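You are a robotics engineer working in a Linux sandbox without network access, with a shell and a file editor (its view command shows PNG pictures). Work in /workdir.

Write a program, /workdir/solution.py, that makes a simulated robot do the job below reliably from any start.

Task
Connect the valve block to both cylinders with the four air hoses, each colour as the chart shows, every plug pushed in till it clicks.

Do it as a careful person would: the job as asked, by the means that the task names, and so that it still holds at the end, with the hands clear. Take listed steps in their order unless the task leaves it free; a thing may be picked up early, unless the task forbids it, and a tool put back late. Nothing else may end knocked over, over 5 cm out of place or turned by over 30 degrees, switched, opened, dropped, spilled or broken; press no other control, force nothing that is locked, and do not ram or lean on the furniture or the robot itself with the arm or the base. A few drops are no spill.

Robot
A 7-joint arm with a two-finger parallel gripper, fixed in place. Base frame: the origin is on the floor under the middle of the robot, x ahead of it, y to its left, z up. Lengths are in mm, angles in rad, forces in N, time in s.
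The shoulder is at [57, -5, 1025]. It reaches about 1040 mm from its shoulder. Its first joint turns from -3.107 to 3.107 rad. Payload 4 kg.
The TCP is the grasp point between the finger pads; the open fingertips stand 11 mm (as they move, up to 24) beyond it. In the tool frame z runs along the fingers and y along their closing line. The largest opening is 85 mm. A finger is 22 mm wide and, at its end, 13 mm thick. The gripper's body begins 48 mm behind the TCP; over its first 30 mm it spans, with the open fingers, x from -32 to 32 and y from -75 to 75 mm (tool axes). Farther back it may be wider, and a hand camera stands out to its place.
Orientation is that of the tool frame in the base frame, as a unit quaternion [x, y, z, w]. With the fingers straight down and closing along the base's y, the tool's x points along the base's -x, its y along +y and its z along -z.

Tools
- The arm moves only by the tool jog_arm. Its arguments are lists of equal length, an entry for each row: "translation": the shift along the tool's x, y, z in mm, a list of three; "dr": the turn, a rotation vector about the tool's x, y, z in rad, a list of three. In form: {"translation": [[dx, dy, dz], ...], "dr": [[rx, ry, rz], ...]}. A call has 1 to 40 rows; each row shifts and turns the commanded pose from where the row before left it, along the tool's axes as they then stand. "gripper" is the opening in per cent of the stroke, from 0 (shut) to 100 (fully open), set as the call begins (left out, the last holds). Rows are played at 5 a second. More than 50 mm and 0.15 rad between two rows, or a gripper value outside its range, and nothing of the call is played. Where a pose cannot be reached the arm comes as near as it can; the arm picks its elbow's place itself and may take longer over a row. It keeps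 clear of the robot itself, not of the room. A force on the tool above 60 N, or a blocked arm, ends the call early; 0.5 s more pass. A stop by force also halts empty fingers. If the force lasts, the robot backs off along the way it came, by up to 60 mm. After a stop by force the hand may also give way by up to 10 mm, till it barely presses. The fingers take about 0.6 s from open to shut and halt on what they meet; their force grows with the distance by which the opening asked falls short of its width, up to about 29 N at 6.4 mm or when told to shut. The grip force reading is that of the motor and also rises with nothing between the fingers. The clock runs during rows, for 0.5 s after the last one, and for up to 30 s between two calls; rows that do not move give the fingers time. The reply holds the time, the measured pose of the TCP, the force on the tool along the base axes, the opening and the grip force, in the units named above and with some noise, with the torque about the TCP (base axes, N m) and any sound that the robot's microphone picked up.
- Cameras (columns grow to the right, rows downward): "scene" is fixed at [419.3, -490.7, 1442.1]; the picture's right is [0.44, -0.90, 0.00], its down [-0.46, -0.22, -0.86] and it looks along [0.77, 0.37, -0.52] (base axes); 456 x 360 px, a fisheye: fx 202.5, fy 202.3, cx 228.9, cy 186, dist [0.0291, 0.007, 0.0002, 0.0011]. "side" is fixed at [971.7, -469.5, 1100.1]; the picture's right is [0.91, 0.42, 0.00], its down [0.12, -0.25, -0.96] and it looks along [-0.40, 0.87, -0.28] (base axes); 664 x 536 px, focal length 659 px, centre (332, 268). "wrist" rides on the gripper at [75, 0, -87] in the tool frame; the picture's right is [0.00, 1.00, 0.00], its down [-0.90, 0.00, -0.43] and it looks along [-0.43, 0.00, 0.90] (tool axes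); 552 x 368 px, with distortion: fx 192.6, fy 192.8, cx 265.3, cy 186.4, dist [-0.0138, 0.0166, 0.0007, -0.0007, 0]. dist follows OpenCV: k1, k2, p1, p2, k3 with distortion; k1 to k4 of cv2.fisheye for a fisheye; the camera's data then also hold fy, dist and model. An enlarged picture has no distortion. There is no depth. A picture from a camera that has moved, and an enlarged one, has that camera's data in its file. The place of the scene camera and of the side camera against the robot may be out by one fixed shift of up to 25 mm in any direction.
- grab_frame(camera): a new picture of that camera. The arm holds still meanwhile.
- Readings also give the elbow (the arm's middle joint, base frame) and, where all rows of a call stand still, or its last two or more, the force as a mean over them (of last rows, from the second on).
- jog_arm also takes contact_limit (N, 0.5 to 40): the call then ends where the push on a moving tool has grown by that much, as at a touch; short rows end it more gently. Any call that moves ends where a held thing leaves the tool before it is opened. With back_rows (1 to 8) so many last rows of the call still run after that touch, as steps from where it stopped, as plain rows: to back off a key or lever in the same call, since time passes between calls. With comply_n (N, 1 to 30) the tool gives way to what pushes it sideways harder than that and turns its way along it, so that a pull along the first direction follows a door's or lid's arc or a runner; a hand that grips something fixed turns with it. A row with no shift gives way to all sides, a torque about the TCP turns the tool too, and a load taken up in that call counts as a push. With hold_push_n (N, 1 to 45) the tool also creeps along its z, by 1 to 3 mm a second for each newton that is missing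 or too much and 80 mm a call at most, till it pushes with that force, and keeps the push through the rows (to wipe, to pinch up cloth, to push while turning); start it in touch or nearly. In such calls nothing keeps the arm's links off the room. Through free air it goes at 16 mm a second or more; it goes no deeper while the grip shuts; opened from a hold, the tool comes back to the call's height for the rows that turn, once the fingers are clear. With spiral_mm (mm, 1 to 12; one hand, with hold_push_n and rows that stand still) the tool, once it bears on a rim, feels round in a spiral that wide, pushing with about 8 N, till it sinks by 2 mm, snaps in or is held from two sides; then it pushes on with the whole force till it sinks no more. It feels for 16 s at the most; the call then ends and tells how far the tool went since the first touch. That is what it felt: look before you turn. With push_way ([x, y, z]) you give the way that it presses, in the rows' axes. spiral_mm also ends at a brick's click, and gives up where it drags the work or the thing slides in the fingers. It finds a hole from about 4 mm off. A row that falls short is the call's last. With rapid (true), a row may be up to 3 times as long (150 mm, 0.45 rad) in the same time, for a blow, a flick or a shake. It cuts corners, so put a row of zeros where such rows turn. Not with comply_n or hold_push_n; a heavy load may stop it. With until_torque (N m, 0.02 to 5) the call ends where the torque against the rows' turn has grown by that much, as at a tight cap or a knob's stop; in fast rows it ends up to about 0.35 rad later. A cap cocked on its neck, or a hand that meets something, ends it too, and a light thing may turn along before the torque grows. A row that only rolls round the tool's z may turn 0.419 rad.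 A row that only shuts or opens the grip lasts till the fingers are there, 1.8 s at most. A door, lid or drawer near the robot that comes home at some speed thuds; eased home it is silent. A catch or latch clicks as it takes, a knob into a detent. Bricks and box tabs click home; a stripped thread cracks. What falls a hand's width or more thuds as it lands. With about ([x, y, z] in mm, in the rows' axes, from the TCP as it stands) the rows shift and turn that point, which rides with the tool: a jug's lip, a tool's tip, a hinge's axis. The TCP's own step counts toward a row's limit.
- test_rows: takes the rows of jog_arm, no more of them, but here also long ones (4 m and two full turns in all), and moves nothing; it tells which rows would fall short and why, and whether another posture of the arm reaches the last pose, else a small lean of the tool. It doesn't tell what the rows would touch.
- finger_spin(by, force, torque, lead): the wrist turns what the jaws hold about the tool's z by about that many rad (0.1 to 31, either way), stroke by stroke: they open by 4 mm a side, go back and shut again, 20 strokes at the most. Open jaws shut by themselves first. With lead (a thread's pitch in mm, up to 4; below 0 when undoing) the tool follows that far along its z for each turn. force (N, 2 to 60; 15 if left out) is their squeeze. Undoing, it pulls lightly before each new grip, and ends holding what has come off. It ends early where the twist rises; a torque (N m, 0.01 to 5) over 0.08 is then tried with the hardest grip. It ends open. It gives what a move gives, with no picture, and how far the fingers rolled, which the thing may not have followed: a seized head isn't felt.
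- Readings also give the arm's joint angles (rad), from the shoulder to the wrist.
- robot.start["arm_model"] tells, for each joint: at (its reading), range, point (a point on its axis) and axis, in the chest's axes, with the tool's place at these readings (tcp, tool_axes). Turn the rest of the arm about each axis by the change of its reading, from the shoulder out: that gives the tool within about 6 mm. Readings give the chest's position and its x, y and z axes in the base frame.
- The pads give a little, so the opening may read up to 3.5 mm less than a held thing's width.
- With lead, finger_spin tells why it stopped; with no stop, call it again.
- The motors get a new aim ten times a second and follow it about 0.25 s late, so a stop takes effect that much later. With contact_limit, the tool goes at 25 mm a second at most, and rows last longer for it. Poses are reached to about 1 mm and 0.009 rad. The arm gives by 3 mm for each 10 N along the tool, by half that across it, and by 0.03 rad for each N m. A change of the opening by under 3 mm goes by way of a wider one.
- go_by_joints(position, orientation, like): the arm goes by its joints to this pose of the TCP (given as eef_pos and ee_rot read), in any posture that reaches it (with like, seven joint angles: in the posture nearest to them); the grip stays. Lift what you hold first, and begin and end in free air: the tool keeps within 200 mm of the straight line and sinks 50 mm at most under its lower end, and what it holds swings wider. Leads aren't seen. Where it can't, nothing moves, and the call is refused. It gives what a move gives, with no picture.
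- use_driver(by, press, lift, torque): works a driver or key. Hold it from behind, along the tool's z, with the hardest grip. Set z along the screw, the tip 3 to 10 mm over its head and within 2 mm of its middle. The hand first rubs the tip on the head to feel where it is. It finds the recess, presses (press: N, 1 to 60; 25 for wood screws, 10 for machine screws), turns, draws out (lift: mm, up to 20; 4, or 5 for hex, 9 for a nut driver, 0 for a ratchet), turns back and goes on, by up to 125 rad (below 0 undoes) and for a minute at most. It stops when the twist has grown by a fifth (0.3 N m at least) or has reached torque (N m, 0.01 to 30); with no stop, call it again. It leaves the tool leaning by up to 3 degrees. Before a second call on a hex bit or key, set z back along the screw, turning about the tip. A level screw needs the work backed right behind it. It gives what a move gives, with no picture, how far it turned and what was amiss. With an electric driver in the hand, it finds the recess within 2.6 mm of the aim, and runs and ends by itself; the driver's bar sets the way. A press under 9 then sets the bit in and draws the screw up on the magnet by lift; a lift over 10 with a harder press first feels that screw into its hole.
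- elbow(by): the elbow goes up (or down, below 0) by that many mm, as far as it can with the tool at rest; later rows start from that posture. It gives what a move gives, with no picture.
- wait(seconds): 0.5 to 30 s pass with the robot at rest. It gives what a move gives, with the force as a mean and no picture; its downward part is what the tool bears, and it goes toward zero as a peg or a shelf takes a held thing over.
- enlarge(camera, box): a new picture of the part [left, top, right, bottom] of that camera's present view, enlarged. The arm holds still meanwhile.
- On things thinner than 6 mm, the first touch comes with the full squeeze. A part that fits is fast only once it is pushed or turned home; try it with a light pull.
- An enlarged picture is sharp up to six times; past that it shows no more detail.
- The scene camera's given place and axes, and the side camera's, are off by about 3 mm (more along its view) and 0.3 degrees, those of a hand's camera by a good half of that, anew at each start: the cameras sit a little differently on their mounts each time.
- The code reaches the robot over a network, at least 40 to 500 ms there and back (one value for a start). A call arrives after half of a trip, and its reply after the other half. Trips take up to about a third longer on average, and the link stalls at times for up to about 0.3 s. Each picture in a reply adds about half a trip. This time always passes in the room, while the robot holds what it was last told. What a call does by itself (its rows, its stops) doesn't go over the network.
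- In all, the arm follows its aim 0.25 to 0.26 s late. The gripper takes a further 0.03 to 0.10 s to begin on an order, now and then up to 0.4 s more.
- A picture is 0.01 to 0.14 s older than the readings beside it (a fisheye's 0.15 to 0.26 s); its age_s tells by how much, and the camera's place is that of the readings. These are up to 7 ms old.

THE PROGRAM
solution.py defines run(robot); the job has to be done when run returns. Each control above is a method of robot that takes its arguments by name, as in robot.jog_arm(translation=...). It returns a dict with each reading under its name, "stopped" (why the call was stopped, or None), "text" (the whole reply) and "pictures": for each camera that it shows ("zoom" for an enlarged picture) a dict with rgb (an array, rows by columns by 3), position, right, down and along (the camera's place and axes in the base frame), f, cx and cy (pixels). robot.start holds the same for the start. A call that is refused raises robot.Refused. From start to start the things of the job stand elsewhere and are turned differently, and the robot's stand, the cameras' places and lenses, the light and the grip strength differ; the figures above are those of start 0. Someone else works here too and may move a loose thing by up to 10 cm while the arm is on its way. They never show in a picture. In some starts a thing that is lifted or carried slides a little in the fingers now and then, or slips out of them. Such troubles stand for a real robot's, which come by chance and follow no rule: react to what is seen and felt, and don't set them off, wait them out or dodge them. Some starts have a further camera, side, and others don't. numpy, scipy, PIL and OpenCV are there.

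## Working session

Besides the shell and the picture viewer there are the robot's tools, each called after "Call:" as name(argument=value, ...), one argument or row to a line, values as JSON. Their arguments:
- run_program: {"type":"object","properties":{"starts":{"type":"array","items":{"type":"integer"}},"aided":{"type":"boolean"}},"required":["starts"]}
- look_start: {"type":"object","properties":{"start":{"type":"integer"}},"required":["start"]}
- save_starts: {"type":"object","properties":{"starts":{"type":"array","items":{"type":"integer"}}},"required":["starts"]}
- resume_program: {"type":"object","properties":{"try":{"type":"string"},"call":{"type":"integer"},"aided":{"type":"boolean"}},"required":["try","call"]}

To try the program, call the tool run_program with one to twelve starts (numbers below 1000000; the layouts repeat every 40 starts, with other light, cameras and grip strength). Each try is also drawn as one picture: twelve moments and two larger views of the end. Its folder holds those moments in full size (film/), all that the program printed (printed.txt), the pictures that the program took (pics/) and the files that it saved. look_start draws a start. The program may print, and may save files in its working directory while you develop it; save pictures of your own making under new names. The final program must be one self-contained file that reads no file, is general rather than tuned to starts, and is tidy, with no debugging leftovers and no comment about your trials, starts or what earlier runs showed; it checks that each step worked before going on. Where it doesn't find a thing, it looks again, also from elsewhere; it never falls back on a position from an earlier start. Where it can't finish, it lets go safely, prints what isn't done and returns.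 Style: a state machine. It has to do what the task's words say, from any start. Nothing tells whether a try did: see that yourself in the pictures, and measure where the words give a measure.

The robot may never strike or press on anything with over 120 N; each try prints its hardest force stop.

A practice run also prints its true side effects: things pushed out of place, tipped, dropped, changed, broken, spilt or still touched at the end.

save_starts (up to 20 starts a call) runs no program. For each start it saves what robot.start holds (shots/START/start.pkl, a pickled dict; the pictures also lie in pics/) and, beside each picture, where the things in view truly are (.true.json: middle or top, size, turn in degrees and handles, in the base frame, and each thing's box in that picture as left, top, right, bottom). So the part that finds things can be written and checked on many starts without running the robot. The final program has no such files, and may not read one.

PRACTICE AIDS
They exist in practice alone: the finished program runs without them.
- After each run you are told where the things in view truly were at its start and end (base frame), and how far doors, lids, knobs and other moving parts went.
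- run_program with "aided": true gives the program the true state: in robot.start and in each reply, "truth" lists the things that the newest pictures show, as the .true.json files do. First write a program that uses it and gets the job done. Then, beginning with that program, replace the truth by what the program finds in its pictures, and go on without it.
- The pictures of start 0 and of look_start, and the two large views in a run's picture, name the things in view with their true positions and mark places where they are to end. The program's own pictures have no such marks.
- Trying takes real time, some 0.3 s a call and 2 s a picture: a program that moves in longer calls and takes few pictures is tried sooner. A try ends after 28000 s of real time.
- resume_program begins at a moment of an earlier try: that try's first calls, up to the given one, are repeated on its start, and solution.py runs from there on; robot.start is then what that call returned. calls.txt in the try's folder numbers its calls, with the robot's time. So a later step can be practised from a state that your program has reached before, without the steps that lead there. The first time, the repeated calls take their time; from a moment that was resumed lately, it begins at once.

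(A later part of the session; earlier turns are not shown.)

```bash
cd /workdir; cat src/a_head.py src/c_arm.py
```

```text
"""Connect a valve block to two air cylinders with four coloured hoses, as a chart shows.

Everything is found with the hand camera. Lengths are in mm, angles in rad, forces in N.
The three blocks stand in a row, the rail. Rail coordinates are (u, w, h): u into the
ports, w to the left along the row, h above the table.

The job is a state machine (see Job). After FIND_RAIL, MEASURE_PORTS, READ_CHART and SURVEY,
each plug goes through CHOOSE, EXAMINE, GRASP, HOIST (a hose's first plug) or CARRY (its
second), AIM, PUSH, RELEASE and LET_GO. INSPECT and PARK end the job. The other states
recover from a plug that is hidden, lies badly, has slipped or hasn't clicked.
"""
import copy
import enum
import itertools
from collections import Counter
from dataclasses import dataclass, field

import cv2
import numpy as np
from scipy import ndimage
from scipy.optimize import least_squares
from scipy.spatial import cKDTree
from scipy.spatial.transform import Rotation

UP = np.array([0.0, 0.0, 1.0])
COLOURS = ("yellow", "red", "green", "blue")

# The arm and its hand.
FINGERS_DOWN = Rotation.from_quat([0, 1, 0, 0])
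FULL_GAP = 85.0
REACH_MARGIN, BEND_MARGIN = 14.0, 0.27
# How far the wrist can roll: by its last joint alone, and low over the table, where the elbow helps.
JOINT_ROLL, ROLL_LIMIT = 2.8, np.pi + 0.8

# The rail: ports from left to right, as they also stand on the chart.
PORT_NAMES = ("GRIPPER OPEN", "GRIPPER SHUT", "VALVE 1", "VALVE 2", "VALVE 3", "VALVE 4",
              "STAGE UP", "STAGE DOWN")
PORT_W = np.array([218.0, 162.0, 69.0, 23.0, -23.0, -69.0, -162.0, -218.0])
PORT_H, BORE_RADIUS = 40.5, 4.2
BUTTON_U, BUTTON_H, BUTTON_PITCH = 31.0, 101.5, 46.0
# Its solid parts as boxes (lowest corner, highest corner): blocks, what stands on them, base plates, ports.
RAIL_BOXES = np.array([[[17, -97, 0], [67, 97, 77]], [[17, 140, 0], [67, 240, 77]], [[17, -240, 0], [67, -140, 77]],
                       [[21, -85, 77], [62, 85, 104]], [[31, 160, 77], [53, 220, 116]],
                       [[16, -214, 77], [64, -166, 107]], [[9, -260, 0], [75, 260, 7]]]
                      + [[[0, w - 10.5, PORT_H - 10.5], [17, w + 10.5, PORT_H + 10.5]] for w in PORT_W])


def wrap(angle):
    return (angle + np.pi) % (2 * np.pi) - np.pi


def unit(v):
    return v / np.linalg.norm(v, axis=-1, keepdims=True)


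def level(heading):
    return np.array([np.cos(heading), np.sin(heading), 0.0])


def heading_of(v):
    return float(np.arctan2(v[1], v[0]))


# ---------------------------------------------------------------- pictures

class Picture:
    """A picture with its camera model."""

    def __init__(self, data):
        self.rgb = data["rgb"]
        self.origin = np.array(data["position"], float)
        self.axes = Rotation.from_matrix(np.column_stack([data["right"], data["down"], data["along"]])).as_matrix()
        self.matrix = np.array([[data["f"], 0, data["cx"]], [0, data.get("fy", data["f"]), data["cy"]], [0, 0, 1.0]])
        self.dist = np.array(data.get("dist", np.zeros(5)), float)
        self.size = np.array(self.rgb.shape[1::-1])

    def placed(self, origin, axes):
        other = copy.copy(self)
        other.origin, other.axes = origin, axes
        return other

    def corrected(self, correction):
        """The picture with its camera shifted and turned along its own axes."""
        return self.placed(self.origin + self.axes @ correction[:3], self.axes @ cv2.Rodrigues(correction[3:])[0])

    def rays(self, pixels):
        pixels = np.asarray(pixels, float).reshape(-1, 1, 2)
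        flat = cv2.undistortPointsIter(pixels, self.matrix, self.dist, None, None, (3, 20, 1e-6)).reshape(-1, 2)
        return unit(np.column_stack([flat, np.ones(len(flat))]) @ self.axes.T)

    def on_plane(self, pixels, z):
        rays = self.rays(pixels)
        return self.origin + rays * ((z - self.origin[2]) / rays[:, 2:])

    def project(self, points):
        local = (np.asarray(points, float) - self.origin) @ self.axes
        depth = np.maximum(local[..., 2], 1e-3)
        x, y = np.clip(local[..., 0] / depth, -3, 3), np.clip(local[..., 1] / depth, -3, 3)
        k1, k2, p1, p2, k3 = self.dist
        r2 = x * x + y * y
        scale = 1 + r2 * (k1 + r2 * (k2 + r2 * k3))
        bent = np.stack([x * scale + 2 * p1 * x * y + p2 * (r2 + 2 * x * x),
                         y * scale + 2 * p2 * x * y + p1 * (r2 + 2 * y * y)], axis=-1)
        return bent * np.diag(self.matrix)[:2] + self.matrix[:2, 2]

    def holds(self, pixels, margin=0):
        return np.all((pixels >= margin) & (pixels <= self.size - 1 - margin), axis=-1)


def table_colour(rgb):
    """The colour of the largest light area, which is the table top."""
    pixels = rgb[::3, ::3].reshape(-1, 3).astype(float)
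    bright = pixels.sum(1)
    light = pixels[bright >= np.percentile(bright, 60)]
    warmth = (light[:, 0] - light[:, 2]) / light.sum(1)
    low, high = np.percentile(warmth, [45, 90])
    return np.median(light[(warmth >= low) & (warmth <= high)], axis=0)


def colour_scores(rgb, table):
    """For each hose colour a picture that is 0 on the table and about 1 on that colour."""
    r, g, b = np.moveaxis(rgb.astype(np.float32) / table.astype(np.float32), -1, 0)
    top = np.maximum(np.maximum(r, g), b) + 0.08
    return {"red": (r - g - 2 * np.maximum(g - b - 0.03, 0)) / top / 0.53,
            "green": (g - r - 2 * np.maximum(b - 0.85 * g, 0)) / top / 0.5,
            "blue": (b - np.maximum(r, g)) / top / 0.45,
            "yellow": (g - b - 2 * np.maximum(g - r, 0)) / top / 0.5}


def blobs(mask, weight=None):
    """Middles (column, row) and areas of the patches of a mask."""
    labels, count = ndimage.label(mask, np.ones((3, 3)))
    if not count:
        return np.zeros((0, 2)), np.zeros(0)
    index = np.arange(1, count + 1)
    middles = ndimage.center_of_mass(mask if weight is None else weight, labels, index)
    return np.array(middles)[:, ::-1], ndimage.sum(mask, labels, index)


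def corners(box):
    return np.array(list(itertools.product(*np.transpose(box))), float)


class Rail:
    """The frame of the row of blocks."""

    def __init__(self, origin, heading):
        self.origin, self.heading = np.array(origin, float), heading
        self.axes = Rotation.from_rotvec(heading * UP).as_matrix()
        self.table = self.origin[2]
        self.ports = self.world(np.column_stack([np.zeros(8), PORT_W, np.full(8, PORT_H)]))

    def world(self, points):
        return np.asarray(points, float) @ self.axes.T + self.origin

    def local(self, points):
        return (np.asarray(points, float) - self.origin) @ self.axes

    def silhouette(self, picture, boxes):
        """The part of a picture that these boxes cover."""
        mask = np.zeros(picture.rgb.shape[:2], np.uint8)
        for box in boxes:
            pieces = np.linspace(box[0, 1], box[1, 1], int((box[1, 1] - box[0, 1]) / 60) + 2)
            for w0, w1 in zip(pieces, pieces[1:]):
                points = self.world(corners([[box[0, 0], w0, box[0, 2]], [box[1, 0], w1, box[1, 2]]]))
                if np.all(unit(points - picture.origin) @ picture.axes[:, 2] > 0.35):
                    cv2.fillConvexPoly(mask, cv2.convexHull(picture.project(points).round().astype(np.int32)), 1)
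        return mask > 0


def find_rail(picture):
    """The rail, from four orange buttons on dark coils with brass ports below; None if they don't show."""
    table = table_colour(picture.rgb)
    r, g, b = np.moveaxis(picture.rgb / table, -1, 0)
    orange = (r - g) * (b > 0.5 * g) * (ndimage.median_filter(g, size=13) < 0.55)
    spots, areas = blobs(orange > 0.13, orange)
    rays = picture.rays(spots[np.argsort(-areas)[:40]]) if len(spots) >= 4 else np.zeros((0, 3))
    rays = rays[rays[:, 2] < -0.25]
    flat = rays[:, :2] / -rays[:, 2:]
    brass = ndimage.maximum_filter(colour_scores(picture.rgb, table)["yellow"], size=5) > 0.5
    best, most = None, 3
    for first, last in itertools.combinations(flat, 2):
        drop = 3 * BUTTON_PITCH / np.linalg.norm(last - first)
        row = first + np.outer([1 / 3, 2 / 3], last - first)
        if not 100 < drop < 550 or drop * np.linalg.norm(row[:, None] - flat, axis=2).min(1).max() > 3:
            continue
        middle = picture.origin + drop * np.append((first + last) / 2, -1)
        heading = heading_of(last - first) + np.pi / 2
        heading = wrap(heading + np.pi * (level(heading) @ middle < 0))
        rail = Rail(middle - BUTTON_U * level(heading) - BUTTON_H * UP, heading)
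        pixels = picture.project(rail.ports + 6 * level(heading))
        count = sum(brass[int(v), int(u)] for u, v in pixels[picture.holds(pixels)])
        if count > most:
            best, most = rail, count
    return best


def find_bores(picture, table, rail, search=12.0):
    """The middles of the ports' bores in a picture, by port index: dark discs in brass rings."""
    brass = np.clip(colour_scores(picture.rgb, table)["yellow"], 0, 0.7)
    pitch, size = 0.25, 7.5
    radius = np.hypot(*np.meshgrid(*[np.arange(-size, size + pitch, pitch)] * 2))
    template = np.clip(radius - BORE_RADIUS, -0.6, 0.6).astype(np.float32)
    steps = np.arange(-search - size, search + size + pitch, pitch)
    face = np.stack([np.zeros((len(steps),) * 2), *np.meshgrid(steps, steps)], axis=-1) @ rail.axes.T
    found = {}
    for index, port in enumerate(rail.ports):
        if not picture.holds(picture.project(port), 15):
            continue
        pixels = picture.project(port + face).astype(np.float32)
        patch = cv2.remap(brass, pixels, None, cv2.INTER_LINEAR)
        contrast = cv2.matchTemplate(patch, template, cv2.TM_CCOEFF) / template.size / template.var()
        match = cv2.matchTemplate(patch, template, cv2.TM_CCOEFF_NORMED) * (contrast > 0.2)
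        if match[1:-1, 1:-1].max() == match.max() > 0.8:
            peak = np.array(ndimage.center_of_mass(np.maximum(match - match.max() + 0.05, 0)))
            h, w = peak * pitch - search
            found[index] = picture.project(port + rail.axes @ [0, w, h])
            trace('bore', index, float(match.max()), float(contrast.flat[match.argmax()]), w, h)  #DEV
    return found


def fit_rail(rail, sightings):
    """The rail and the camera's mounting error, from (picture, bores) pairs taken from different sides."""
    def model(x):
        return Rail(rail.origin + x[:3], rail.heading + x[3])

    def misses(x):
        ports, result = model(x).ports, []
        for picture, bores in sightings:
            for port, pixel in bores.items():
                scale = np.linalg.norm(ports[port] - picture.origin) / picture.matrix[0, 0]
                result.append(scale * (picture.corrected(x[4:]).project(ports[port]) - pixel))
        return np.ravel(result)

    def costs(x):
        miss = misses(x)
        return np.append(miss / (1 + (miss / 0.4) ** 2) ** 0.4, 0.15 * x[4:] / scale[4:])

    scale = np.array([2, 2, 2, 0.004, 2, 2, 2, 0.004, 0.004, 0.004])
    rough = least_squares(lambda x: misses(np.append(x, np.zeros(6))), np.zeros(4), loss="soft_l1", x_scale=scale[:4]).x
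    x = least_squares(costs, np.append(rough, np.zeros(6)), x_scale=scale).x
    return model(x), x[4:], float(np.median(np.abs(misses(x))))

# ---------------------------------------------------------------- the arm

@dataclass
class Pose:
    """A pose of the hand: fingers down, camera behind the TCP as seen along the heading.

    The heading is not wrapped, so that it tells which way the wrist has to turn.
    lean is a level rotation vector that tips the whole hand.
    """
    place: np.ndarray
    heading: float
    lean: np.ndarray = field(default_factory=lambda: np.zeros(3))

    @property
    def rotation(self):
        return Rotation.from_rotvec(self.lean) * Rotation.from_rotvec(self.heading * UP) * FINGERS_DOWN

    def shifted(self, by):
        return Pose(self.place + by, self.heading, self.lean)

    def at_height(self, z):
        return self.shifted((z - self.place[2]) * UP)

    def toward(self, other, part):
        return Pose(*(a + part * (b - a) for a, b in ((self.place, other.place), (self.heading, other.heading),
                                                      (self.lean, other.lean))))


def lean_toward(heading, angle):
    """The lean that makes the fingers point that far toward a heading."""
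    return angle * np.cross(level(heading), UP)


def hand_points(gap):
    """Points on the outside of the fingers, the gripper's body and the camera, in the tool frame."""
    half = gap / 2
    rings = [(-11, 11, half + 13, 23), (-11, 11, half + 13, 8), (-12, 12, half + 15, -10), (-18, 18, half + 32, -25),
             (-20, 20, min(half + 50, 75), -40), (-32, 32, 72, -48), (-38, 38, 72, -78), (-45, 60, 45, -100),
             (55, 93, 22, -72), (55, 97, 22, -105)]
    return np.array([[x, y, z] for x0, x1, y1, z in rings
                     for x in np.linspace(x0, x1, 2 + int((x1 - x0) / 15))
                     for y in np.linspace(-y1, y1, 2 + int(y1 / 7))])


def clearance(points, boxes):
    """The least distance of any of the points from the boxes; below zero inside."""
    outside = np.maximum(boxes[:, 0] - points[:, None], points[:, None] - boxes[:, 1])
    return float(np.min(np.linalg.norm(np.maximum(outside, 0), axis=2) + np.minimum(outside.max(2), 0)))


class Kinematics:
    """The arm's joints, to choose a posture with the elbow up and the wrist free to turn."""

    def __init__(self, start):
        model = start["arm_model"]
        chest, origin = np.array(start["chest axes"]), np.array(start["chest position"])
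        self.zero, self.limit = np.array(model["at"]), np.array(model["range"])[:, 1]
        self.points, self.axes = np.array(model["point"]) @ chest + origin, unit(np.array(model["axis"]) @ chest)
        self.tcp, self.tool = np.array(model["tcp"]) @ chest + origin, (np.array(model["tool_axes"]) @ chest).T
        self.shoulder = np.append(self.points[0, :2], self.points[1, 2])
        self.hand_length = np.linalg.norm(self.tcp - self.points[5])
        self.upper_arm, self.forearm = (np.linalg.norm(self.points[i] - self.points[i + 2]) for i in (1, 3))
        self.folded = abs(self.upper_arm + self.forearm * np.exp(1j * self.limit[3]))

    def forward(self, joints):
        """The TCP, the tool's axes, and each joint's point and axis at these joint angles."""
        turn, shift, points, axes = np.eye(3), np.zeros(3), [], []
        for point, axis, angle in zip(self.points, self.axes, joints - self.zero):
            points.append(turn @ point + shift)
            axes.append(turn @ axis)
            step = cv2.Rodrigues(axis * angle)[0]
            turn, shift = turn @ step, shift + turn @ (point - step @ point)
        return turn @ self.tcp + shift, turn @ self.tool, np.array(points), np.array(axes)

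    def azimuth(self, place):
        return heading_of(place - self.shoulder)

    def roll(self, pose):
        """The angle of the last joint with the elbow straight up."""
        return pose.heading + np.pi - self.azimuth(pose.place)

    def posture(self, pose):
        """Joint angles for a pose, with the elbow up and away from the joints' limits."""
        joints = np.array([self.azimuth(pose.place), 0.7, 0, 1.6, 0, 0.85, self.roll(pose)])
        goal = pose.rotation.as_matrix()
        for _ in range(60):
            tcp, tool, points, axes = self.forward(joints)
            error = np.append((pose.place - tcp) / 300, cv2.Rodrigues(goal @ tool.T)[0])
            jacobian = np.vstack([np.cross(axes, tcp - points).T / 300, axes.T])
            inverse = jacobian.T @ np.linalg.inv(jacobian @ jacobian.T + 1e-4 * np.eye(6))
            wish = -np.sign(joints) * np.maximum(np.abs(joints) - self.limit + 0.5, 0) * [1, 1, 1, 0, 1, 1, 1]
            wish[2] -= 0.15 * joints[2]
            step = inverse @ (error - jacobian @ wish) + wish
            joints += step * min(1, 0.4 / max(np.abs(step).max(), 1e-9))
        return joints

    def wrist(self, pose):
        return pose.place - self.hand_length * pose.rotation.apply(UP) - self.shoulder

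    def stretch(self, pose):
        """How far the wrist would be beyond its reach."""
        return np.linalg.norm(self.wrist(pose)) - self.upper_arm - self.forearm + REACH_MARGIN

    def cramp(self, pose):
        """How far the wrist would be too near to the shoulder."""
        return self.folded + REACH_MARGIN - np.linalg.norm(self.wrist(pose))

    def bend(self, pose):
        """The angle between the forearm and the hand, with the elbow up."""
        wrist = self.wrist(pose)
        distance = np.linalg.norm(wrist)
        cosine = (self.forearm ** 2 + distance ** 2 - self.upper_arm ** 2) / (2 * self.forearm * distance)
        slope = np.arcsin(wrist[2] / distance) - np.arccos(np.clip(cosine, -1, 1))
        return np.arccos((np.cos(slope) * level(heading_of(wrist)) + np.sin(slope) * UP) @ pose.rotation.apply(UP))

    def within_reach(self, pose):
        """The pose, leaned outward or inward as far as is needed to reach it."""
        for angle in np.arange(0, 0.7, 0.02) * (-1 if self.cramp(pose) > 0 else 1):
            leaned = Pose(pose.place, pose.heading, pose.lean + lean_toward(self.azimuth(pose.place), angle))
            if max(self.stretch(leaned), self.cramp(leaned), self.bend(leaned) - self.limit[5] + BEND_MARGIN) <= 0:
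                break
        return leaned


class Arm:
    """Moves the hand through poses, keeps track of the commanded one and takes pictures."""

    def __init__(self, robot):
        self.robot, self.reply = robot, robot.start
        self.kinematics = Kinematics(robot.start)
        self.adopt_reading()
        self.wide = Picture(robot.start["pictures"]["wrist"])
        self.camera_place, self.camera_axes = (self.wide.origin - self.tcp) @ self.tool, self.tool.T @ self.wide.axes
        self.correction = np.zeros(6)

    @property
    def tcp(self):
        return np.array(self.reply["eef_pos"])

    @property
    def tool(self):
        return Rotation.from_quat(self.reply["ee_rot"]).as_matrix()

    @property
    def gap(self):
        return self.reply["finger_gap"]

    @property
    def force(self):
        return np.array(self.reply.get("mean force", self.reply["force"]))

    @property
    def clicked(self):
        return "snap" in str(self.reply.get("heard"))

    def adopt_reading(self):
        """Take the measured pose as the commanded one, with the heading that the wrist stands at."""
        turn = Rotation.from_quat(self.reply["ee_rot"]) * FINGERS_DOWN.inv()
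        z = turn.apply(UP)
        lean = np.cross(UP, z) / np.sinc(np.arccos(np.clip(z[2], -1, 1)) / np.pi)
        heading = (Rotation.from_rotvec(lean).inv() * turn).as_rotvec()[2]
        near = self.reply["joint angles"][6] - np.pi + self.kinematics.azimuth(self.tcp)
        self.pose = Pose(self.tcp, near + wrap(heading - near), lean)

    def nearest_turn(self, pose, roll=0.0):
        """The same pose with the whole turn of the wrist that is nearest to a roll."""
        off = self.kinematics.roll(pose) - roll
        return Pose(pose.place, pose.heading + wrap(off) - off, pose.lean)

    def move(self, *poses, step=45.0, turn=0.14, rest=0, **options):
        """Go through the poses in straight lines; tells whether the last one was reached."""
        path = [self.pose]
        for pose in poses:
            last = path[-1]
            angle = abs(pose.heading - last.heading) + np.linalg.norm(pose.lean - last.lean)
            count = int(np.ceil(max(np.linalg.norm(pose.place - last.place) / step, angle / turn, 1)))
            path += [last.toward(pose, (i + 1) / count) for i in range(count)]
        path += [path[-1]] * rest
        for first in range(0, len(path) - 1, 40):
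            part = path[first:first + 41]
            back = [pose.rotation.inv() for pose in part]
            self.reply = self.robot.jog_arm(
                translation=[r.apply(b.place - a.place).tolist() for r, a, b in zip(back, part, part[1:])],
                dr=[(a * b.inv()).as_rotvec().tolist() for a, b in zip(back, back[1:])], **options)
            self.pose = part[-1]
            trace("move", self.pose, options, self.reply)  #DEV
            if self.reply["stopped"] or "out of reach" in self.reply["text"]:
                self.adopt_reading()
                return False
            if np.linalg.norm(self.tcp - self.pose.place) > 12:
                self.adopt_reading()
        return True

    def settle(self, pose, tolerance=0.5):
        """Go to a pose and make up for what the hand falls short of it."""
        aim = pose
        for _ in range(4):
            if not self.move(aim, rest=2):
                return False
            miss = pose.place - self.tcp
            if np.linalg.norm(miss) < tolerance:
                break
            aim = aim.shifted(miss)
        return True

    def bear(self, way, force, pivot=None):
        """Bear on something with a force; with a pivot in the tool frame, rock the hand to and fro about it."""
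        pitches = [0.0] * 8 if pivot is None else [0.0] * 5 + [-0.02] * 5 + [0.02] * 5
        options = {} if pivot is None else {"about": pivot.tolist()}
        self.reply = self.robot.jog_arm(translation=[[0, 0, 0]] * len(pitches), dr=[[0, pitch, 0] for pitch in pitches],
                                        hold_push_n=force, push_way=(way @ self.tool).tolist(), **options)
        trace("move", self.pose, dict(hold_push_n=force), self.reply)  #DEV
        self.adopt_reading()

    def grip(self, gap):
        self.move(self.pose, rest=2, gripper=100 * min(gap / FULL_GAP, 1))

    def jump(self, pose, or_straight=True):
        """Go to a pose in free air, in a good posture, or else in a straight line; tells whether it was reached."""
        try:
            self.reply = self.robot.go_by_joints(position=pose.place.tolist(),
                                                 orientation=pose.rotation.as_quat().tolist(),
                                                 like=self.kinematics.posture(pose).tolist())
        except self.robot.Refused as why:
            trace("refused", pose, str(why))  #DEV
            return or_straight and self.move(pose)
        trace("jump", pose, {}, self.reply)  #DEV
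        self.adopt_reading()
        if self.reply["stopped"]:
            return False
        self.pose = Pose(pose.place, self.pose.heading + wrap(pose.heading - self.pose.heading), pose.lean)
        return True

    def look(self, name=None):
        reply = self.robot.grab_frame(camera="wrist")
        picture = Picture(reply["pictures"]["wrist"]).corrected(self.correction)
        keep(name, picture, self, reply)  #DEV
        return picture

    def zoom(self, point, times, name=None):
        """An enlarged picture around a point."""
        view = self.wide.placed(self.tcp + self.tool @ self.camera_place, self.tool @ self.camera_axes)
        half = view.size / times / 2
        middle = np.clip(view.project(point), half, view.size - half)
        box = np.round(np.append(middle - half, middle + half)).astype(int).tolist()
        reply = self.robot.enlarge(camera="wrist", box=box)
        picture = Picture(reply["pictures"]["zoom"]).corrected(self.correction)
        keep(name, picture, self, reply)  #DEV
        return picture
```

```bash
cd /workdir; cat src/e_job.py
```

```text
# ---------------------------------------------------------------- the job

class State(enum.Enum):
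    """Each state is worked by the method of Job with its name, which returns the next state."""
    FIND_RAIL = enum.auto()
    MEASURE_PORTS = enum.auto()
    READ_CHART = enum.auto()
    SURVEY = enum.auto()
    CHOOSE = enum.auto()
    TRACE_HOSE = enum.auto()
    DRAW_IN = enum.auto()
    EXAMINE = enum.auto()
    GRASP = enum.auto()
    SHIFT = enum.auto()
    HOIST = enum.auto()
    CARRY = enum.auto()
    AIM = enum.auto()
    PUSH = enum.auto()
    TUG = enum.auto()
    RELEASE = enum.auto()
    BACK_OUT = enum.auto()
    PUT_DOWN = enum.auto()
    LET_GO = enum.auto()
    INSPECT = enum.auto()
    REGRASP = enum.auto()
    PARK = enum.auto()
    DONE = enum.auto()


VIEW_H, HOVER_H, SWEEP_H, SHIFT_H, CARRY_H, HANG_H = 280.0, 105.0, 26.5, 53.0, 100.0, 485.0
# Rounds of looking for the rail: the hand's distance from the shoulder, its lean, and its swings to the side.
LOOKOUTS = ((400, 0.4, (0, 0.6, 1.2, -0.6, -1.2)), (470, 0.25, (-0.9, -0.3, 0.3, 0.9)),
            (450, 0.0, (1.2, 0.6, 0, -0.6, -1.2)))
HANG_BACK = 85.0
STAND_OFF, ENTERED, SEATED_GAP = 26.0, 3.0, 6.0
PUSH_FORCES, TUG_FORCE = (12, 15, 18), 6
# Fingers that are shut further than this no longer hold a sleeve.
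SLEEVE_GAP = 9.0
# A held plug sags, so it is aimed above the bore; after each miss by the next of these.
AIM_ABOVE = (0.6, 2.0, -1.0)
# The step among hoses: a stop comes late, and a connected hose that is caught must not be drawn tight by then.
CREEP = 2.0
MOST_TRIES = 18


class Job:
    """The state machine."""

    def __init__(self, robot):
        self.arm = Arm(robot)
        self.kinematics = self.arm.kinematics
        self.table = table_colour(self.arm.wide.rgb)
        self.lookouts = self.look_around()
        self.rail = self.bench = self.wiring = None
        # For each colour: what has been tried with it, and where along the rail its free plug should be.
        self.tries, self.sweeps = Counter(), Counter()
        self.vain, self.expected = {colour: [] for colour in COLOURS}, {}
        # The plug in work: as it lay (plug), how it is taken (hold), and as it sits in the tool frame (held).
        self.colour = self.port = self.plug = self.landing = self.hold = self.held = self.mouth = None
        self.misses, self.found_in_port = 0, False
        # Ports whose plug hasn't clicked, and ports whose plug has clicked and has been seen home.
        self.doubtful, self.confirmed = set(), set()

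    def run(self):
        state = State.FIND_RAIL
        while state is not State.DONE:
            trace("==", state.name, self.colour, self.port)  #DEV
            try:
                state = getattr(self, state.name.lower())()
            except self.arm.robot.Refused as why:
                print(f"Refused during {state.name}: {why}")
                state = State.DONE if state is State.PARK else State.PARK

    # ---- helpers

    def pose_at(self, u, w, h, turn=0.0, pitch=0.0):
        heading = self.rail.heading + turn
        return self.kinematics.within_reach(Pose(self.rail.world([u, w, h]), heading, lean_toward(heading, pitch)))

    def at_height(self, pose, h):
        return self.kinematics.within_reach(pose.at_height(self.rail.table + h))

    def aloft(self, pose, h):
        """The pose at a height, turned back as far as the wrist needs it up there."""
        roll, limit = self.kinematics.roll(pose), np.interp(h, (150, 330), (ROLL_LIMIT, JOINT_ROLL))
        return self.at_height(Pose(pose.place, pose.heading - roll + np.clip(roll, -limit, limit)), h)

    def look_around(self):
        """Pictures of the table from ever new places; the hand leans outward, so that the fingers hide little."""
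        arm = self.arm
        ahead, z = self.kinematics.azimuth(arm.tcp) / 2, max(arm.tcp[2], 1100.0)
        yield arm.wide
        for radius, pitch, sides in LOOKOUTS:
            for heading in ahead + np.array(sides):
                place = self.kinematics.shoulder * [1, 1, 0] + radius * level(heading) + z * UP
                pose = Pose(place, heading, lean_toward(heading, pitch))
                if arm.tcp[2] < z - 100:
                    arm.move(arm.pose.at_height(z - 100))
                if arm.jump(arm.nearest_turn(pose, self.kinematics.roll(arm.pose)), or_straight=False):
                    arm.move(arm.pose, rest=1)
                    yield arm.look("search")

    def open_ports(self, colour):
        return [port for port in self.wiring[colour] if port not in self.bench.seated]

    def to_do(self):
        return [colour for colour in COLOURS if self.open_ports(colour) and self.tries[colour] < MOST_TRIES]

    def tether(self):
        """The port that already holds the other end of the hose in work, if any."""
        return next((port for port in self.wiring[self.colour] if port in self.bench.seated), None)

    def rise(self, h):
        if self.arm.pose.place[2] < self.rail.table + h - 1:
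            self.arm.move(self.at_height(self.arm.pose, h))

    def travel(self, pose):
        """Take the empty hand to a pose high over the table, and get the elbow up on the way."""
        arm, roll = self.arm, self.kinematics.roll
        self.rise(200)
        if abs(arm.reply["joint angles"][2]) > 0.5 or abs(roll(arm.pose) - roll(pose)) > 2.5:
            arm.move(Pose(pose.place, pose.heading - roll(pose) + np.clip(roll(arm.pose), -2.5, 2.5), pose.lean))
            arm.jump(pose)
        return arm.move(arm.nearest_turn(pose, roll(pose)), rest=2, gripper=100)

    def scan(self, w, u=-40.0):
        """Look down on a stretch of the table and note what lies there."""
        self.travel(self.arm.nearest_turn(self.pose_at(u, np.clip(w, -380, 380), VIEW_H, np.pi)))
        picture = self.arm.zoom(self.rail.world([u - 15, w, 0]), 1.5, "over")
        self.bench.update(picture, self.bench.loose_scores(picture, self.table))
        trace("seen", [p for c in COLOURS for p in self.bench.plugs[c]])  #DEV

    def lies_under(self, colour):
        """Whether another loose hose lies across this one."""
        for other in COLOURS:
            places = self.bench.touching(colour, other)
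            if other != colour and len(self.open_ports(other)) == 2 and len(places) > 3:
                picture = self.arm.zoom(places.mean(0), 3.0, "cross")
                scores = self.bench.loose_scores(picture, self.table)
                below = cuts(picture, scores, colour, other, self.rail.table)
                above = cuts(picture, scores, other, colour, self.rail.table)
                trace("cuts", colour, other, below, above)  #DEV
                if below > above:
                    return True
        return False

    def ways(self, colour):
        """Ways to begin a hose, as (cost, colour, plug, port, landing of the far plug)."""
        bench, ways = self.bench, []
        plugs, loop = bench.plugs[colour][:2], PORT_W[list(self.wiring[colour])]
        buried = sum(loop.min() - 60 < self.rail.local(plug.place)[1] < loop.max() + 60
                     for other in COLOURS if other != colour
                     for plug in bench.plugs[other][:len(self.open_ports(other))])
        base = 0.1 * COLOURS.index(colour) + 0.8 * buried + 1.5 * self.lies_under(colour) + 0.5 * self.tries[colour]
        for plug in plugs:
            taking = min((grasp.cost for grasp in bench.grasps(plug)), default=20)
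            bend = sum(np.sign(np.cross(plug.axis, other.place - plug.place)[2]) for other in plugs)
            for side in (-1, 1):
                port = min(self.wiring[colour], key=lambda port: side * PORT_W[port])
                laying, *landing = bench.landing(colour, port, side, self.wiring)
                ways.append((base + taking + laying + 0.7 * (bend * side < 0), colour, plug, port, landing))
                trace("way", ways[-1][:4], base, laying, bend * side)  #DEV
        return ways

    def setback(self, grasp):
        """What speaks against a grasp after like ones have come to nothing."""
        return sum(0.5 * (other.width == grasp.width) + (np.linalg.norm(other.pose.place - grasp.pose.place) < 12)
                   for other in self.vain[self.colour] if other.direct == grasp.direct)

    def stand_off(self, heading):
        """The hand's pose with the held plug a little before its port, at the turn nearest to a heading."""
        place = self.rail.ports[self.port] - (PLUG_TIP + STAND_OFF) * self.rail.axes[:, 0] + HOLD_DEPTH * UP
        return Pose(place, heading + wrap(self.rail.heading - heading))

    def swings(self, pose):
        """The turn of the wrist at a pose, and the swing from there to the port, that suit both arm and hose."""
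        goal, roll = self.stand_off(pose.heading), self.kinematics.roll
        tether = self.tether()
        side = 0 if tether is None else np.sign(self.rail.local(pose.place)[1] - PORT_W[tether])
        natural = wrap(goal.heading - pose.heading + 1.3 * side) - 1.3 * side
        options = []
        for swing, turns in itertools.product((natural, natural - 2 * np.pi * np.sign(natural)), (-1, 0, 1)):
            start = self.arm.nearest_turn(pose, 2 * np.pi * turns)
            worst = max(abs(roll(start)), abs(roll(Pose(goal.place, start.heading + swing))))
            options.append((worst + 10 * (worst > ROLL_LIMIT) + 3 * abs(side) * (swing != natural), start, swing))
        return min(options, key=lambda option: option[0])[1:]

    def clear_height(self, start, goal, h, room):
        """The least height from h upward at which the hand has that much room on its way."""
        path = [start.toward(goal, part) for part in np.linspace(0, 1, 12)]
        while h < 200 and min(self.bench.room(self.at_height(pose, h), 15) for pose in path) < room:
            h += 10
        return h

    def carried(self, *poses, **options):
        """Move with a plug in the hand; tells whether it is still there."""
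        self.arm.move(*map(self.kinematics.within_reach, poses), **options)
        return self.arm.gap > 0.6 * self.hold.width

    def look_at_hold(self):
        """Measure how the plug sits between the fingers; returns the picture."""
        arm = self.arm
        picture = arm.zoom(arm.tcp + arm.tool @ [-24, 0, HOLD_DEPTH], 3.6, "held")
        guess = Plug(self.colour, arm.tcp + arm.tool @ self.held.place, arm.tool @ self.held.axis)
        plug = fit_plug(picture, colour_scores(picture.rgb, self.table), guess, [6, 1.5, 3, 0.03, 0.2])
        self.held = Plug(self.colour, (plug.place - arm.tcp) @ arm.tool, plug.axis @ arm.tool, plug.misfit)
        trace("held", self.held.place, self.held.axis * 100, plug.misfit)  #DEV
        note("held", (len(_KEPT) - 1, plug.__dict__))  #DEV
        return picture

    def depth(self):
        """How far the held plug's tip is inside its port."""
        return (self.arm.tcp + self.arm.tool @ self.held.at(PLUG_TIP) - self.mouth) @ self.rail.axes[:, 0]

    # ---- states

    def find_rail(self):
        """Look for the blocks, from ever new places."""
        self.rail = next(filter(None, map(find_rail, self.lookouts)), None)
        _RAIL[0] = self.rail  #DEV
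        return State.MEASURE_PORTS if self.rail else State.PARK

    def measure_ports(self):
        """Measure the ports from three sides, which also calibrates the hand camera."""
        arm, sightings = self.arm, []
        first = arm.nearest_turn(self.pose_at(-80, -130, VIEW_H, 0.5, 0.2), -np.pi + 0.5)
        arm.move(Pose(first.place, arm.pose.heading))
        arm.jump(first)
        for u, w, h, turn, pitch in ((-70, -160, 120, 0.45, 0.2), (-60, 0, 120, 0, 0.45), (-70, 160, 120, -0.3, 0.1)):
            arm.move(arm.nearest_turn(self.pose_at(u, w, h, turn, pitch), self.kinematics.roll(arm.pose)), rest=3)
            if not sightings:
                self.table = table_colour(arm.look("table").rgb)
            picture = arm.zoom(self.rail.world([0, 0.85 * w, PORT_H]), 2.2, "ports")
            sightings.append((picture, find_bores(picture, self.table, self.rail)))
        if sum(len(bores) >= 2 for _, bores in sightings) < 2:
            return State.FIND_RAIL
        rail, correction, miss = fit_rail(self.rail, sightings)
        if miss > 0.5:
            return State.FIND_RAIL
        self.rail, arm.correction = rail, correction
        self.bench = Bench(self.rail, self.kinematics)
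        _RAIL[0] = self.rail  #DEV
        trace("rail", self.rail.origin, self.rail.heading, arm.correction[:3], 1000 * arm.correction[3:], miss)  #DEV
        note("rail", (self.rail.origin, self.rail.heading, arm.correction, self.table))  #DEV
        return State.READ_CHART

    def read_chart(self):
        """Read from the chart behind the blocks which colour goes to which port."""
        arm = self.arm
        for w, h, pitch in ((0, 280, 0.8), (-90, 250, 0.9), (90, 250, 0.9), (0, 200, 1.0)):
            arm.move(arm.nearest_turn(self.pose_at(-10, w, h, 0, pitch), self.kinematics.roll(arm.pose)), rest=2)
            picture = arm.look("chart")
            toward = picture.origin + 400 * locate_chart(picture, self.bench.loose_scores(picture, self.table))
            for times in (2.2, 1.7):
                self.wiring = read_wiring(arm.zoom(toward, times, "chartz"), self.rail)
                if self.wiring:
                    trace("wiring", self.wiring)  #DEV
                    return State.SURVEY
        return State.PARK

    def survey(self):
        """Look where the hoses lie."""
        self.scan(-330)
        self.scan(330)
        return State.CHOOSE

    def choose(self):
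        """Pick the next plug and its port: the free end of a begun hose, else the hose that is easiest to begin."""
        bench, rail = self.bench, self.rail
        todo = self.to_do()
        if self.doubtful or not todo:
            return State.INSPECT
        colour = min(todo, key=lambda colour: (len(self.open_ports(colour)), colour != self.colour))
        likely = [rail.local(plug.place)[1] for plug in bench.plugs[colour][:1]] or self.expected.get(colour, [])
        for w, u in [(w, -40) for w in likely] + list(itertools.product((0, 330, -330), (-40, -110))):
            self.scan(w, u)
            if bench.plugs[colour]:
                break
        else:
            self.colour = colour
            return State.TRACE_HOSE
        if len(self.open_ports(colour)) == 1:
            self.colour, self.plug, self.port = colour, bench.plugs[colour][0], self.open_ports(colour)[0]
        else:
            near = [other for other in todo for plug in bench.plugs[other] if abs(rail.local(plug.place)[1] - w) < 260]
            ways = [way for other in {colour, *near} for way in self.ways(other)]
            _, self.colour, self.plug, self.port, self.landing = min(ways, key=lambda way: way[0])
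        self.tries[self.colour] += 1
        return State.EXAMINE

    def trace_hose(self):
        """Follow a hose whose plug doesn't show to where it ends."""
        colour, tether = self.colour, self.tether()
< truncated lines 295-319 >
...         places = rail.world([[*place, 0] for place in track])
            return (3 * np.mean(self.bench.distance_to_clutter(places, self.colour) < 25) - side * (w - w0) / 400
                    + 9 * (abs(paths[side][2][1]) > LANE_W) + self.sweeps[self.colour, side])

        side = min(paths, key=cost)
        self.sweeps[self.colour, side] += 1
        self.expected[self.colour] = [paths[side][2][1]]
        first, *rest = (arm.nearest_turn(self.pose_at(u, w, SWEEP_H, np.pi)) for u, w in paths[side])
        self.travel(self.at_height(first, 200))
        arm.move(first.shifted(50 * UP), gripper=100 * 30 / FULL_GAP)
        if arm.move(first, step=4, contact_limit=4) or arm.tcp[2] < first.place[2] + 3:
            arm.move(*rest, step=CREEP, contact_limit=5)
        return State.LET_GO

    def examine(self):
        """Look at the plug from close above, and decide how to take it."""
        arm, bench, plug = self.arm, self.bench, self.plug
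        for _ in range(3):
            hover = Pose(plug.at(10), heading_of(plug.axis))
            heights = np.arange(HOVER_H, VIEW_H, 10)
            h = next((h for h in heights if bench.room(self.at_height(hover, h), FULL_GAP) > 15), VIEW_H)
            hover, _ = self.swings(self.at_height(hover, h))
            arm.move(self.at_height(hover, max(h, arm.pose.place[2] - self.rail.table - 100)), hover, rest=2)
            picture = arm.zoom(plug.at(-5), 2.8, "plug")
            scores = bench.loose_scores(picture, self.table)
            bench.update(picture, scores)
            seen = sorted(bench.plugs[self.colour], key=lambda other: np.linalg.norm(other.place - plug.place))[:1]
            seen.append(bench.hidden_plug(self.colour, self.tether()))
            near = next((other for other in seen if other and picture.holds(picture.project(other.place), 10)),
                        Plug(self.colour, plug.place, plug.axis, hidden=True))
            moved = np.linalg.norm(near.place - plug.place) > 25 or near.axis @ plug.axis < 0.8
            plug = near
            if not moved:
                break
        if not plug.hidden:
            plug = fit_lying_plug(picture, scores, plug)
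        trace("fit", near, plug)  #DEV
        note("plug", (len(_KEPT) - 1, plug.__dict__))  #DEV
        if plug.place[2] < self.rail.table + PLUG_RADIUS + 4:
            plug.place = picture.on_plane(picture.project(plug.place), self.rail.table + PLUG_RADIUS)[0]
        end = None if plug.hidden else bench.hidden_plug(self.colour, self.tether())
        options = [(grasp.cost + 3 * (other is end) + self.setback(grasp), other, grasp)
                   for other in filter(None, (plug, end)) for grasp in bench.grasps(other)]
        if not options:
            return State.CHOOSE
        _, self.plug, self.hold = min(options, key=lambda option: option[0])
        trace("grasp", self.hold.pose, self.hold.gap, self.hold.width, self.hold.direct, self.hold.cost)  #DEV
        return State.GRASP

    def grasp(self):
        """Feel down to the plug, shut the fingers, and tell by their gap what they hold."""
        arm, hold = self.arm, self.hold
        self.vain[self.colour].append(hold)
        pose = self.swings(hold.pose)[0] if hold.direct else arm.nearest_turn(hold.pose)
        if abs(pose.heading - arm.pose.heading) > 0.5:
            self.rise(160)
        arm.move(self.at_height(pose, arm.pose.place[2] - self.rail.table), gripper=100 * hold.gap / FULL_GAP)
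        if not arm.move(pose.shifted(50 * UP)) or not arm.settle(pose.shifted(22 * UP), 0.8):
            return State.LET_GO
        low = arm.pose.shifted(-22 * UP)
        if not (arm.move(low.shifted(7 * UP), step=4, contact_limit=4)
                and arm.move(low, step=2, rest=1, contact_limit=3)):
            arm.move(arm.pose.shifted(0.5 * UP), rest=1)
        short = arm.tcp[2] - pose.place[2]
        if short > 8:
            return State.LET_GO
        arm.grip(0)
        if not hold.width - 3.8 < arm.gap < hold.width + 4:
            return State.LET_GO
        centred = arm.tool * [1, 0, 1]
        self.held = Plug(self.colour, (self.plug.place - arm.tcp) @ centred, self.plug.axis @ centred)
        if not hold.direct or short > 3.5 or arm.gap > hold.width + 0.6:
            return State.SHIFT
        self.misses = 0
        return State.HOIST if self.tether() is None else State.CARRY

    def shift(self):
        """Move a plug that lies badly to a free place nearby."""
        arm = self.arm
        pose = self.bench.free_place(self.plug, arm.pose, self.tether())
        trace("shift", pose)  #DEV
        if pose is None:
            return State.LET_GO
        start = arm.pose.shifted(-35 * self.plug.hidden * level(heading_of(self.plug.axis)))
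        h = self.clear_height(start, pose, SHIFT_H, 2)
        if self.carried(arm.pose.shifted(8 * UP), self.at_height(start, h), self.at_height(pose, h),
                        step=CREEP, turn=0.1, contact_limit=6):
            arm.move(arm.pose.at_height(pose.place[2]), step=3, contact_limit=3)
        return State.LET_GO

    def hoist(self):
        """Lift the whole hose, turn it toward the rail, and lay it out with its far plug at the landing."""
        arm, rail = self.arm, self.rail
        start, (touchdown, end) = arm.pose, self.landing
        goal = self.stand_off(start.heading + self.swings(start)[1])
        u, w, _ = rail.local(start.place + 70 * level(start.heading))
        high = self.aloft(Pose(rail.world([np.clip(u, -140, -40), np.clip(w, -420, 420), 0]), start.heading), HANG_H)
        heading = self.aloft(Pose(touchdown, goal.heading), HANG_H).heading
        over = self.aloft(Pose(touchdown + HANG_BACK * level(heading), heading), HANG_H)
        across = [self.aloft(high.toward(over, part), HANG_H) for part in (0.25, 0.5, 0.75, 1)]
        down = [self.aloft(over.toward(goal, np.sin(angle)), CARRY_H + 340 * np.cos(angle))
                for angle in np.linspace(0, np.pi / 2, 7)]
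        self.bench.forget(self.colour)
        self.expected[self.colour] = [w]
        if not self.carried(start.shifted(30 * UP), start.toward(high, 0.3).at_height(rail.table + 150), high, step=20):
            return State.LET_GO
        self.expected[self.colour] = [rail.local(end)[1]]
        if self.carried(*across, step=18, turn=0.1, rest=4) and self.carried(*down, step=18):
            return State.AIM
        return State.LET_GO

    def carry(self):
        """Bring the second plug of a hose to its port."""
        arm = self.arm
        start = arm.pose
        goal = self.stand_off(start.heading + self.swings(start)[1])
        over = self.at_height(goal.shifted(-15 * self.rail.axes[:, 0]), CARRY_H)
        h = self.clear_height(start, over, CARRY_H, 10)
        self.bench.forget(self.colour)
        self.expected[self.colour] = [PORT_W[self.port]]
        path = start.shifted(30 * UP), self.at_height(start.toward(over, 0.1), h), self.at_height(over, h), over
        if not self.carried(*path, step=20, turn=0.1, contact_limit=7):
            return State.LET_GO
        return State.PUT_DOWN if arm.reply["stopped"] else State.AIM

    def aim(self):
        """Hold the plug level before its port, look at both, and line them up."""
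        arm, rail = self.arm, self.rail
        inward = rail.axes[:, 0]

        def presenting(mouth, distance):
            pitch = np.clip(np.arcsin(self.held.axis[2]), -0.04, 0.45)
            pose = Pose(mouth, self.stand_off(arm.pose.heading).heading, lean_toward(rail.heading, pitch))
            return pose.shifted(-distance * inward - pose.rotation.apply(self.held.at(PLUG_TIP)))

        for _ in range(3):
            if not self.carried(presenting(rail.ports[self.port], STAND_OFF), step=15, rest=3):
                return State.LET_GO
            tip = self.held.at(PLUG_TIP)
            picture = self.look_at_hold()
            x, _, z = self.held.place
            if self.held.misfit > 0.55 or not (-9 < x < 5 and z < 23 and -0.14 < self.held.axis[2] < 0.5):
                return State.PUT_DOWN
            if np.linalg.norm(self.held.at(PLUG_TIP) - tip) < 1.8:
                break
        self.mouth = rail.ports[self.port]
        bores = find_bores(picture, self.table, rail, 4.0)
        if self.port in bores:
            ray = picture.rays(bores[self.port])[0]
            self.mouth = picture.origin + ray * (ray @ (self.mouth - picture.origin))
        arm.settle(presenting(self.mouth + AIM_ABOVE[self.misses] * UP, 4.0), 0.6)
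        self.found_in_port = False
        return State.PUSH if arm.gap > SLEEVE_GAP else State.LET_GO

    def push(self):
        """Push the plug in till it clicks, rocking it so that it doesn't jam."""
        arm, inward = self.arm, self.rail.axes[:, 0]
        if self.depth() < ENTERED:
            arm.move(arm.pose.shifted((9 - self.depth()) * inward), step=2.5, rest=2, contact_limit=10)
        trace("depth", self.depth())  #DEV
        if self.depth() < ENTERED:
            return State.BACK_OUT
        for force in PUSH_FORCES:
            if not arm.clicked and arm.gap > SLEEVE_GAP:
                arm.bear(inward, force, self.held.place)
        trace("pull", self.depth(), arm.force @ inward, arm.clicked)  #DEV
        return State.RELEASE if arm.clicked else State.TUG

    def tug(self):
        """Try a plug that hasn't clicked with a light pull: one that was found in its port may already be home."""
        arm, inward, deepest = self.arm, self.rail.axes[:, 0], self.depth()
        for _ in range(2):
            arm.bear(-inward, TUG_FORCE)
        holds = deepest - self.depth() < 5 and arm.force @ inward > 0.75 * TUG_FORCE
        trace("MISS tug", deepest, self.depth(), arm.force @ inward, self.found_in_port, holds)  #DEV
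        if self.depth() < ENTERED or (self.found_in_port and not holds):
            return State.BACK_OUT
        arm.bear(inward, PUSH_FORCES[0])
        if arm.clicked or self.found_in_port:
            return State.RELEASE
        arm.bear(inward, 1)
        self.doubtful.add(self.port)
        return State.LET_GO

    def release(self):
        """Take the load off a plug that is home, and note it."""
        self.arm.bear(self.rail.axes[:, 0], 2)
        self.bench.seated[self.port], self.vain[self.colour] = self.colour, []
        return State.LET_GO

    def back_out(self):
        """Draw back a plug that hasn't gone in, to aim it anew."""
        arm = self.arm
        trace("MISS", self.depth(), arm.force @ self.rail.axes)  #DEV
        back = max(STAND_OFF + self.depth(), 0) * self.rail.axes[:, 0]
        if not arm.move(arm.pose.shifted(-back), step=3, contact_limit=16) or arm.gap < SLEEVE_GAP:
            self.doubtful.add(self.port)
            return State.LET_GO
        self.misses += 1
        return State.AIM if self.misses < len(AIM_ABOVE) else State.PUT_DOWN

    def put_down(self):
        """Lay a badly held plug on the table, to take it anew."""
        arm = self.arm
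        plug = Plug(self.colour, arm.tcp + arm.tool @ self.held.place, arm.tool @ self.held.axis)
        pose = self.bench.free_place(plug, arm.pose, self.tether())
        if pose:
            self.expected[self.colour] = [self.rail.local(pose.place)[1]]
            pose = pose.at_height(max(pose.place[2], self.rail.table + 25))
            if self.carried(self.at_height(arm.pose, 80), self.at_height(pose, 80), pose.shifted(20 * UP), step=15):
                arm.move(pose, step=3, contact_limit=3)
        return State.LET_GO

    def let_go(self):
        """Open the fingers a little, lift them away, and open them wide so that nothing hangs on."""
        arm = self.arm
        arm.grip(max(arm.gap + 11, 16))
        arm.move(self.kinematics.within_reach(arm.pose.shifted(45 * UP)), step=15)
        arm.grip(next((gap for gap in (FULL_GAP, 60, 40) if self.bench.room(arm.pose, gap) > 5), arm.gap))
        return State.CHOOSE

    def inspect(self):
        """Look whether each plug that has clicked is still home, and whether a doubtful one sticks in its port."""
        arm, rail, seated = self.arm, self.rail, self.bench.seated
        colours = {port: colour for colour, ports in self.wiring.items() for port in ports}
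        self.confirmed = set()
        for group in ((0, 1), (2, 3, 4, 5), (6, 7)):
            ports, w = [port for port in group if port in seated or port in self.doubtful], PORT_W[list(group)].mean()
            if not ports:
                continue
            self.travel(arm.nearest_turn(self.pose_at(-50, w, 190, np.pi)))
            picture = arm.zoom(rail.world([-15, w, PORT_H]), 3.0, "seat")
            scores = colour_scores(picture.rgb, self.table)
            for port in ports:
                plug = plug_in_port(picture, scores, rail, port, colours[port])
                trace("seat", port, plug)  #DEV
                if plug and port in seated and rail.local(plug.at(SLEEVE_FRONT))[0] > -SEATED_GAP:
                    self.confirmed.add(port)
                    continue
                seated.pop(port, None)
                self.doubtful.discard(port)
                if plug and self.tries[plug.colour] < MOST_TRIES:
                    self.colour, self.port, self.plug = plug.colour, port, plug
                    return State.REGRASP
        return State.CHOOSE if self.to_do() else State.PARK

    def regrasp(self):
        """Take hold of a plug that sticks half in its port."""
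        arm = self.arm
        self.tries[self.colour] += 3
        pose = arm.nearest_turn(Pose(self.plug.at(-2) + HOLD_DEPTH * UP, self.rail.heading))
        self.travel(self.at_height(pose, 200))
        arm.move(pose.shifted(35 * UP), gripper=100 * 25 / FULL_GAP)
        arm.settle(pose.shifted(28 * UP), 0.8)
        if arm.move(arm.pose.shifted(-28 * UP), step=4, rest=1, contact_limit=4):
            arm.grip(0)
        if not 11 < arm.gap < 16.5:
            self.doubtful.add(self.port)
            return State.LET_GO
        self.held = Plug(self.colour, (self.plug.place - arm.tcp) @ arm.tool, self.plug.axis @ arm.tool)
        self.mouth, self.misses = self.rail.ports[self.port], 0
        self.found_in_port = True
        return State.PUSH

    def park(self):
        """Leave the hand open and clear, and tell what isn't done."""
        if self.bench:
            self.arm.grip(self.arm.gap + 11)
            self.rise(VIEW_H)
        if not self.wiring:
            why = "the chart could not be read" if self.bench else "the ports were not found"
            print(f"Not done: no hose is connected, since {why}.")
            return State.DONE
        missing = [f"{colour} hose to {PORT_NAMES[port]}" for colour, ports in self.wiring.items()
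                   for port in ports if port not in self.confirmed]
        print("Not done: " + ", ".join(missing) if missing else "All four hoses are connected as the chart shows.")
        print(list(self.tries.values()))  #DEV
        return State.DONE


def run(robot):
    Job(robot).run()
```

```bash
cd /workdir; cat src/dev.py; cat runs/048_start1025/calls.txt | cut -c1-260 | head -60; ls runs/048_start1025 runs/048_start1025/pics | head -80
```

```text
import pickle as _pk, time as _tm
_KEPT={}; _LOG=open('log.txt','w') if __name__!='offline' else None
def keep(name,picture,arm,reply):
    if name and _LOG:
        k='%03d_%s'%(len(_KEPT),name); _KEPT[k]=1
        d=dict(picture.__dict__,tcp=arm.tcp,tool=arm.tool,truth=reply.get('truth'),gap=arm.gap)
        _pk.dump((k,d),open('pics.pkl','ab')); trace('pic',k)
def note(name,obj):
    if _LOG: _pk.dump((name,obj),open('notes.pkl','ab'))
_RAIL=[None]
def _f(v,n=1):
    if isinstance(v,np.ndarray): return '['+' '.join('%.*f'%(n,x) for x in v.ravel())+']'
    if isinstance(v,(float,np.floating)): return '%.2f'%v
    if type(v).__name__=='Pose':
        r=_RAIL[0]
        return 'P(%s %.0f l%.2f)'%(_f(r.local(v.place) if r else v.place),np.degrees(v.heading-(r.heading if r else 0)),np.linalg.norm(v.lean))
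    if type(v).__name__=='Plug':
        r=_RAIL[0]
        return '%s(%s h%.0f s%.0f m%.2f)'%(v.colour,_f(r.local(v.place)),np.degrees(wrap(heading_of(v.axis)-r.heading)),np.degrees(np.arcsin(v.axis[2])),v.misfit)
    if isinstance(v,(list,tuple)): return '('+' '.join(_f(x) for x in v)+')'
    return str(v)
def trace(*a):
    if a[0] in('move','jump'):
        o=a[3]; ex=[l for l in o['text'].split('\n') if l.split(':')[0] not in ('t','eef_pos','ee_rot','force','moment','finger_gap','grasp_force','joint angles','elbow','chest position','chest axes',"joints allow a turn about the tool's z of",'mean force')]
        A=_RAIL[0].axes if _RAIL[0] else np.eye(3)
        if 'hold_push_n' in a[2] or a[2].get('contact_limit') in(10,20):
            ex.insert(0,'rot%s M%s'%(_f(100*(Rotation.from_quat(o['ee_rot'])*Pose(0,_RAIL[0].heading).rotation.inv()).as_rotvec()@A,0),_f(100*np.array(o['moment'])@A,0)))
        a=list(a); a[2]={k:v for k,v in a[2].items() if k!='push_way'}
        s='  %.0f %s %s %s err%s F%s gap %.1f q3 %.1f q7 %.2f %s'%(o['t'],a[0],_f(a[1]),a[2] or '',_f(np.array(o['eef_pos'])-a[1].place),_f(np.array(o.get('mean force',o['force']))@(_RAIL[0].axes if _RAIL[0] else np.eye(3))),o['finger_gap'],o['joint angles'][2],o['joint angles'][6],' | '.join(e[:330] for e in ex))
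    else: s=' '.join(_f(x) for x in a)
    if _LOG: _LOG.write(s+'\n'); _LOG.flush()
    else: print(s)
FIT=[0]
1 4.8 s go_by_joints
2 6.0 s jog_arm
3 6.4 s grab_frame
4 9.7 s go_by_joints
5 10.9 s jog_arm
6 11.3 s grab_frame
7 14.7 s jog_arm
8 30.4 s go_by_joints
9 32.6 s jog_arm
10 33.0 s grab_frame
11 33.5 s enlarge
12 36.3 s jog_arm
13 36.6 s enlarge
14 38.1 s jog_arm
15 38.4 s enlarge
16 39.6 s jog_arm
17 40.0 s grab_frame
18 40.5 s enlarge
19 41.1 s enlarge
20 42.4 s jog_arm
21 42.7 s grab_frame
22 43.3 s enlarge
23 43.9 s enlarge
24 45.2 s jog_arm
25 45.5 s grab_frame
26 46.1 s enlarge
27 46.8 s enlarge
28 48.0 s jog_arm
29 48.4 s grab_frame
30 49.0 s enlarge
31 49.5 s enlarge
32 51.2 s jog_arm
33 52.2 s jog_arm
runs/048_start1025:
calls.txt
film
film.png
log.txt
notes.pkl
pics
pics.pkl
printed.txt
solution.py

runs/048_start1025/pics:
000_scene.json
000_scene.png
000_side.json
000_side.png
000_wrist.json
000_wrist.png
004_wrist.json
004_wrist.png
007_wrist.json
007_wrist.png
013_wrist.json
013_wrist.png
014_zoom.json
014_zoom.png
017_zoom.json
017_zoom.png
019_zoom.json
019_zoom.png
021_wrist.json
021_wrist.png
022_zoom.json
022_zoom.png
023_zoom.json
023_zoom.png
026_wrist.json
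026_wrist.png
027_zoom.json
027_zoom.png
028_zoom.json
028_zoom.png
030_wrist.json
030_wrist.png
031_zoom.json
031_zoom.png
032_zoom.json
032_zoom.png
035_wrist.json
035_wrist.png
036_zoom.json
036_zoom.png
037_zoom.json
037_zoom.png
```

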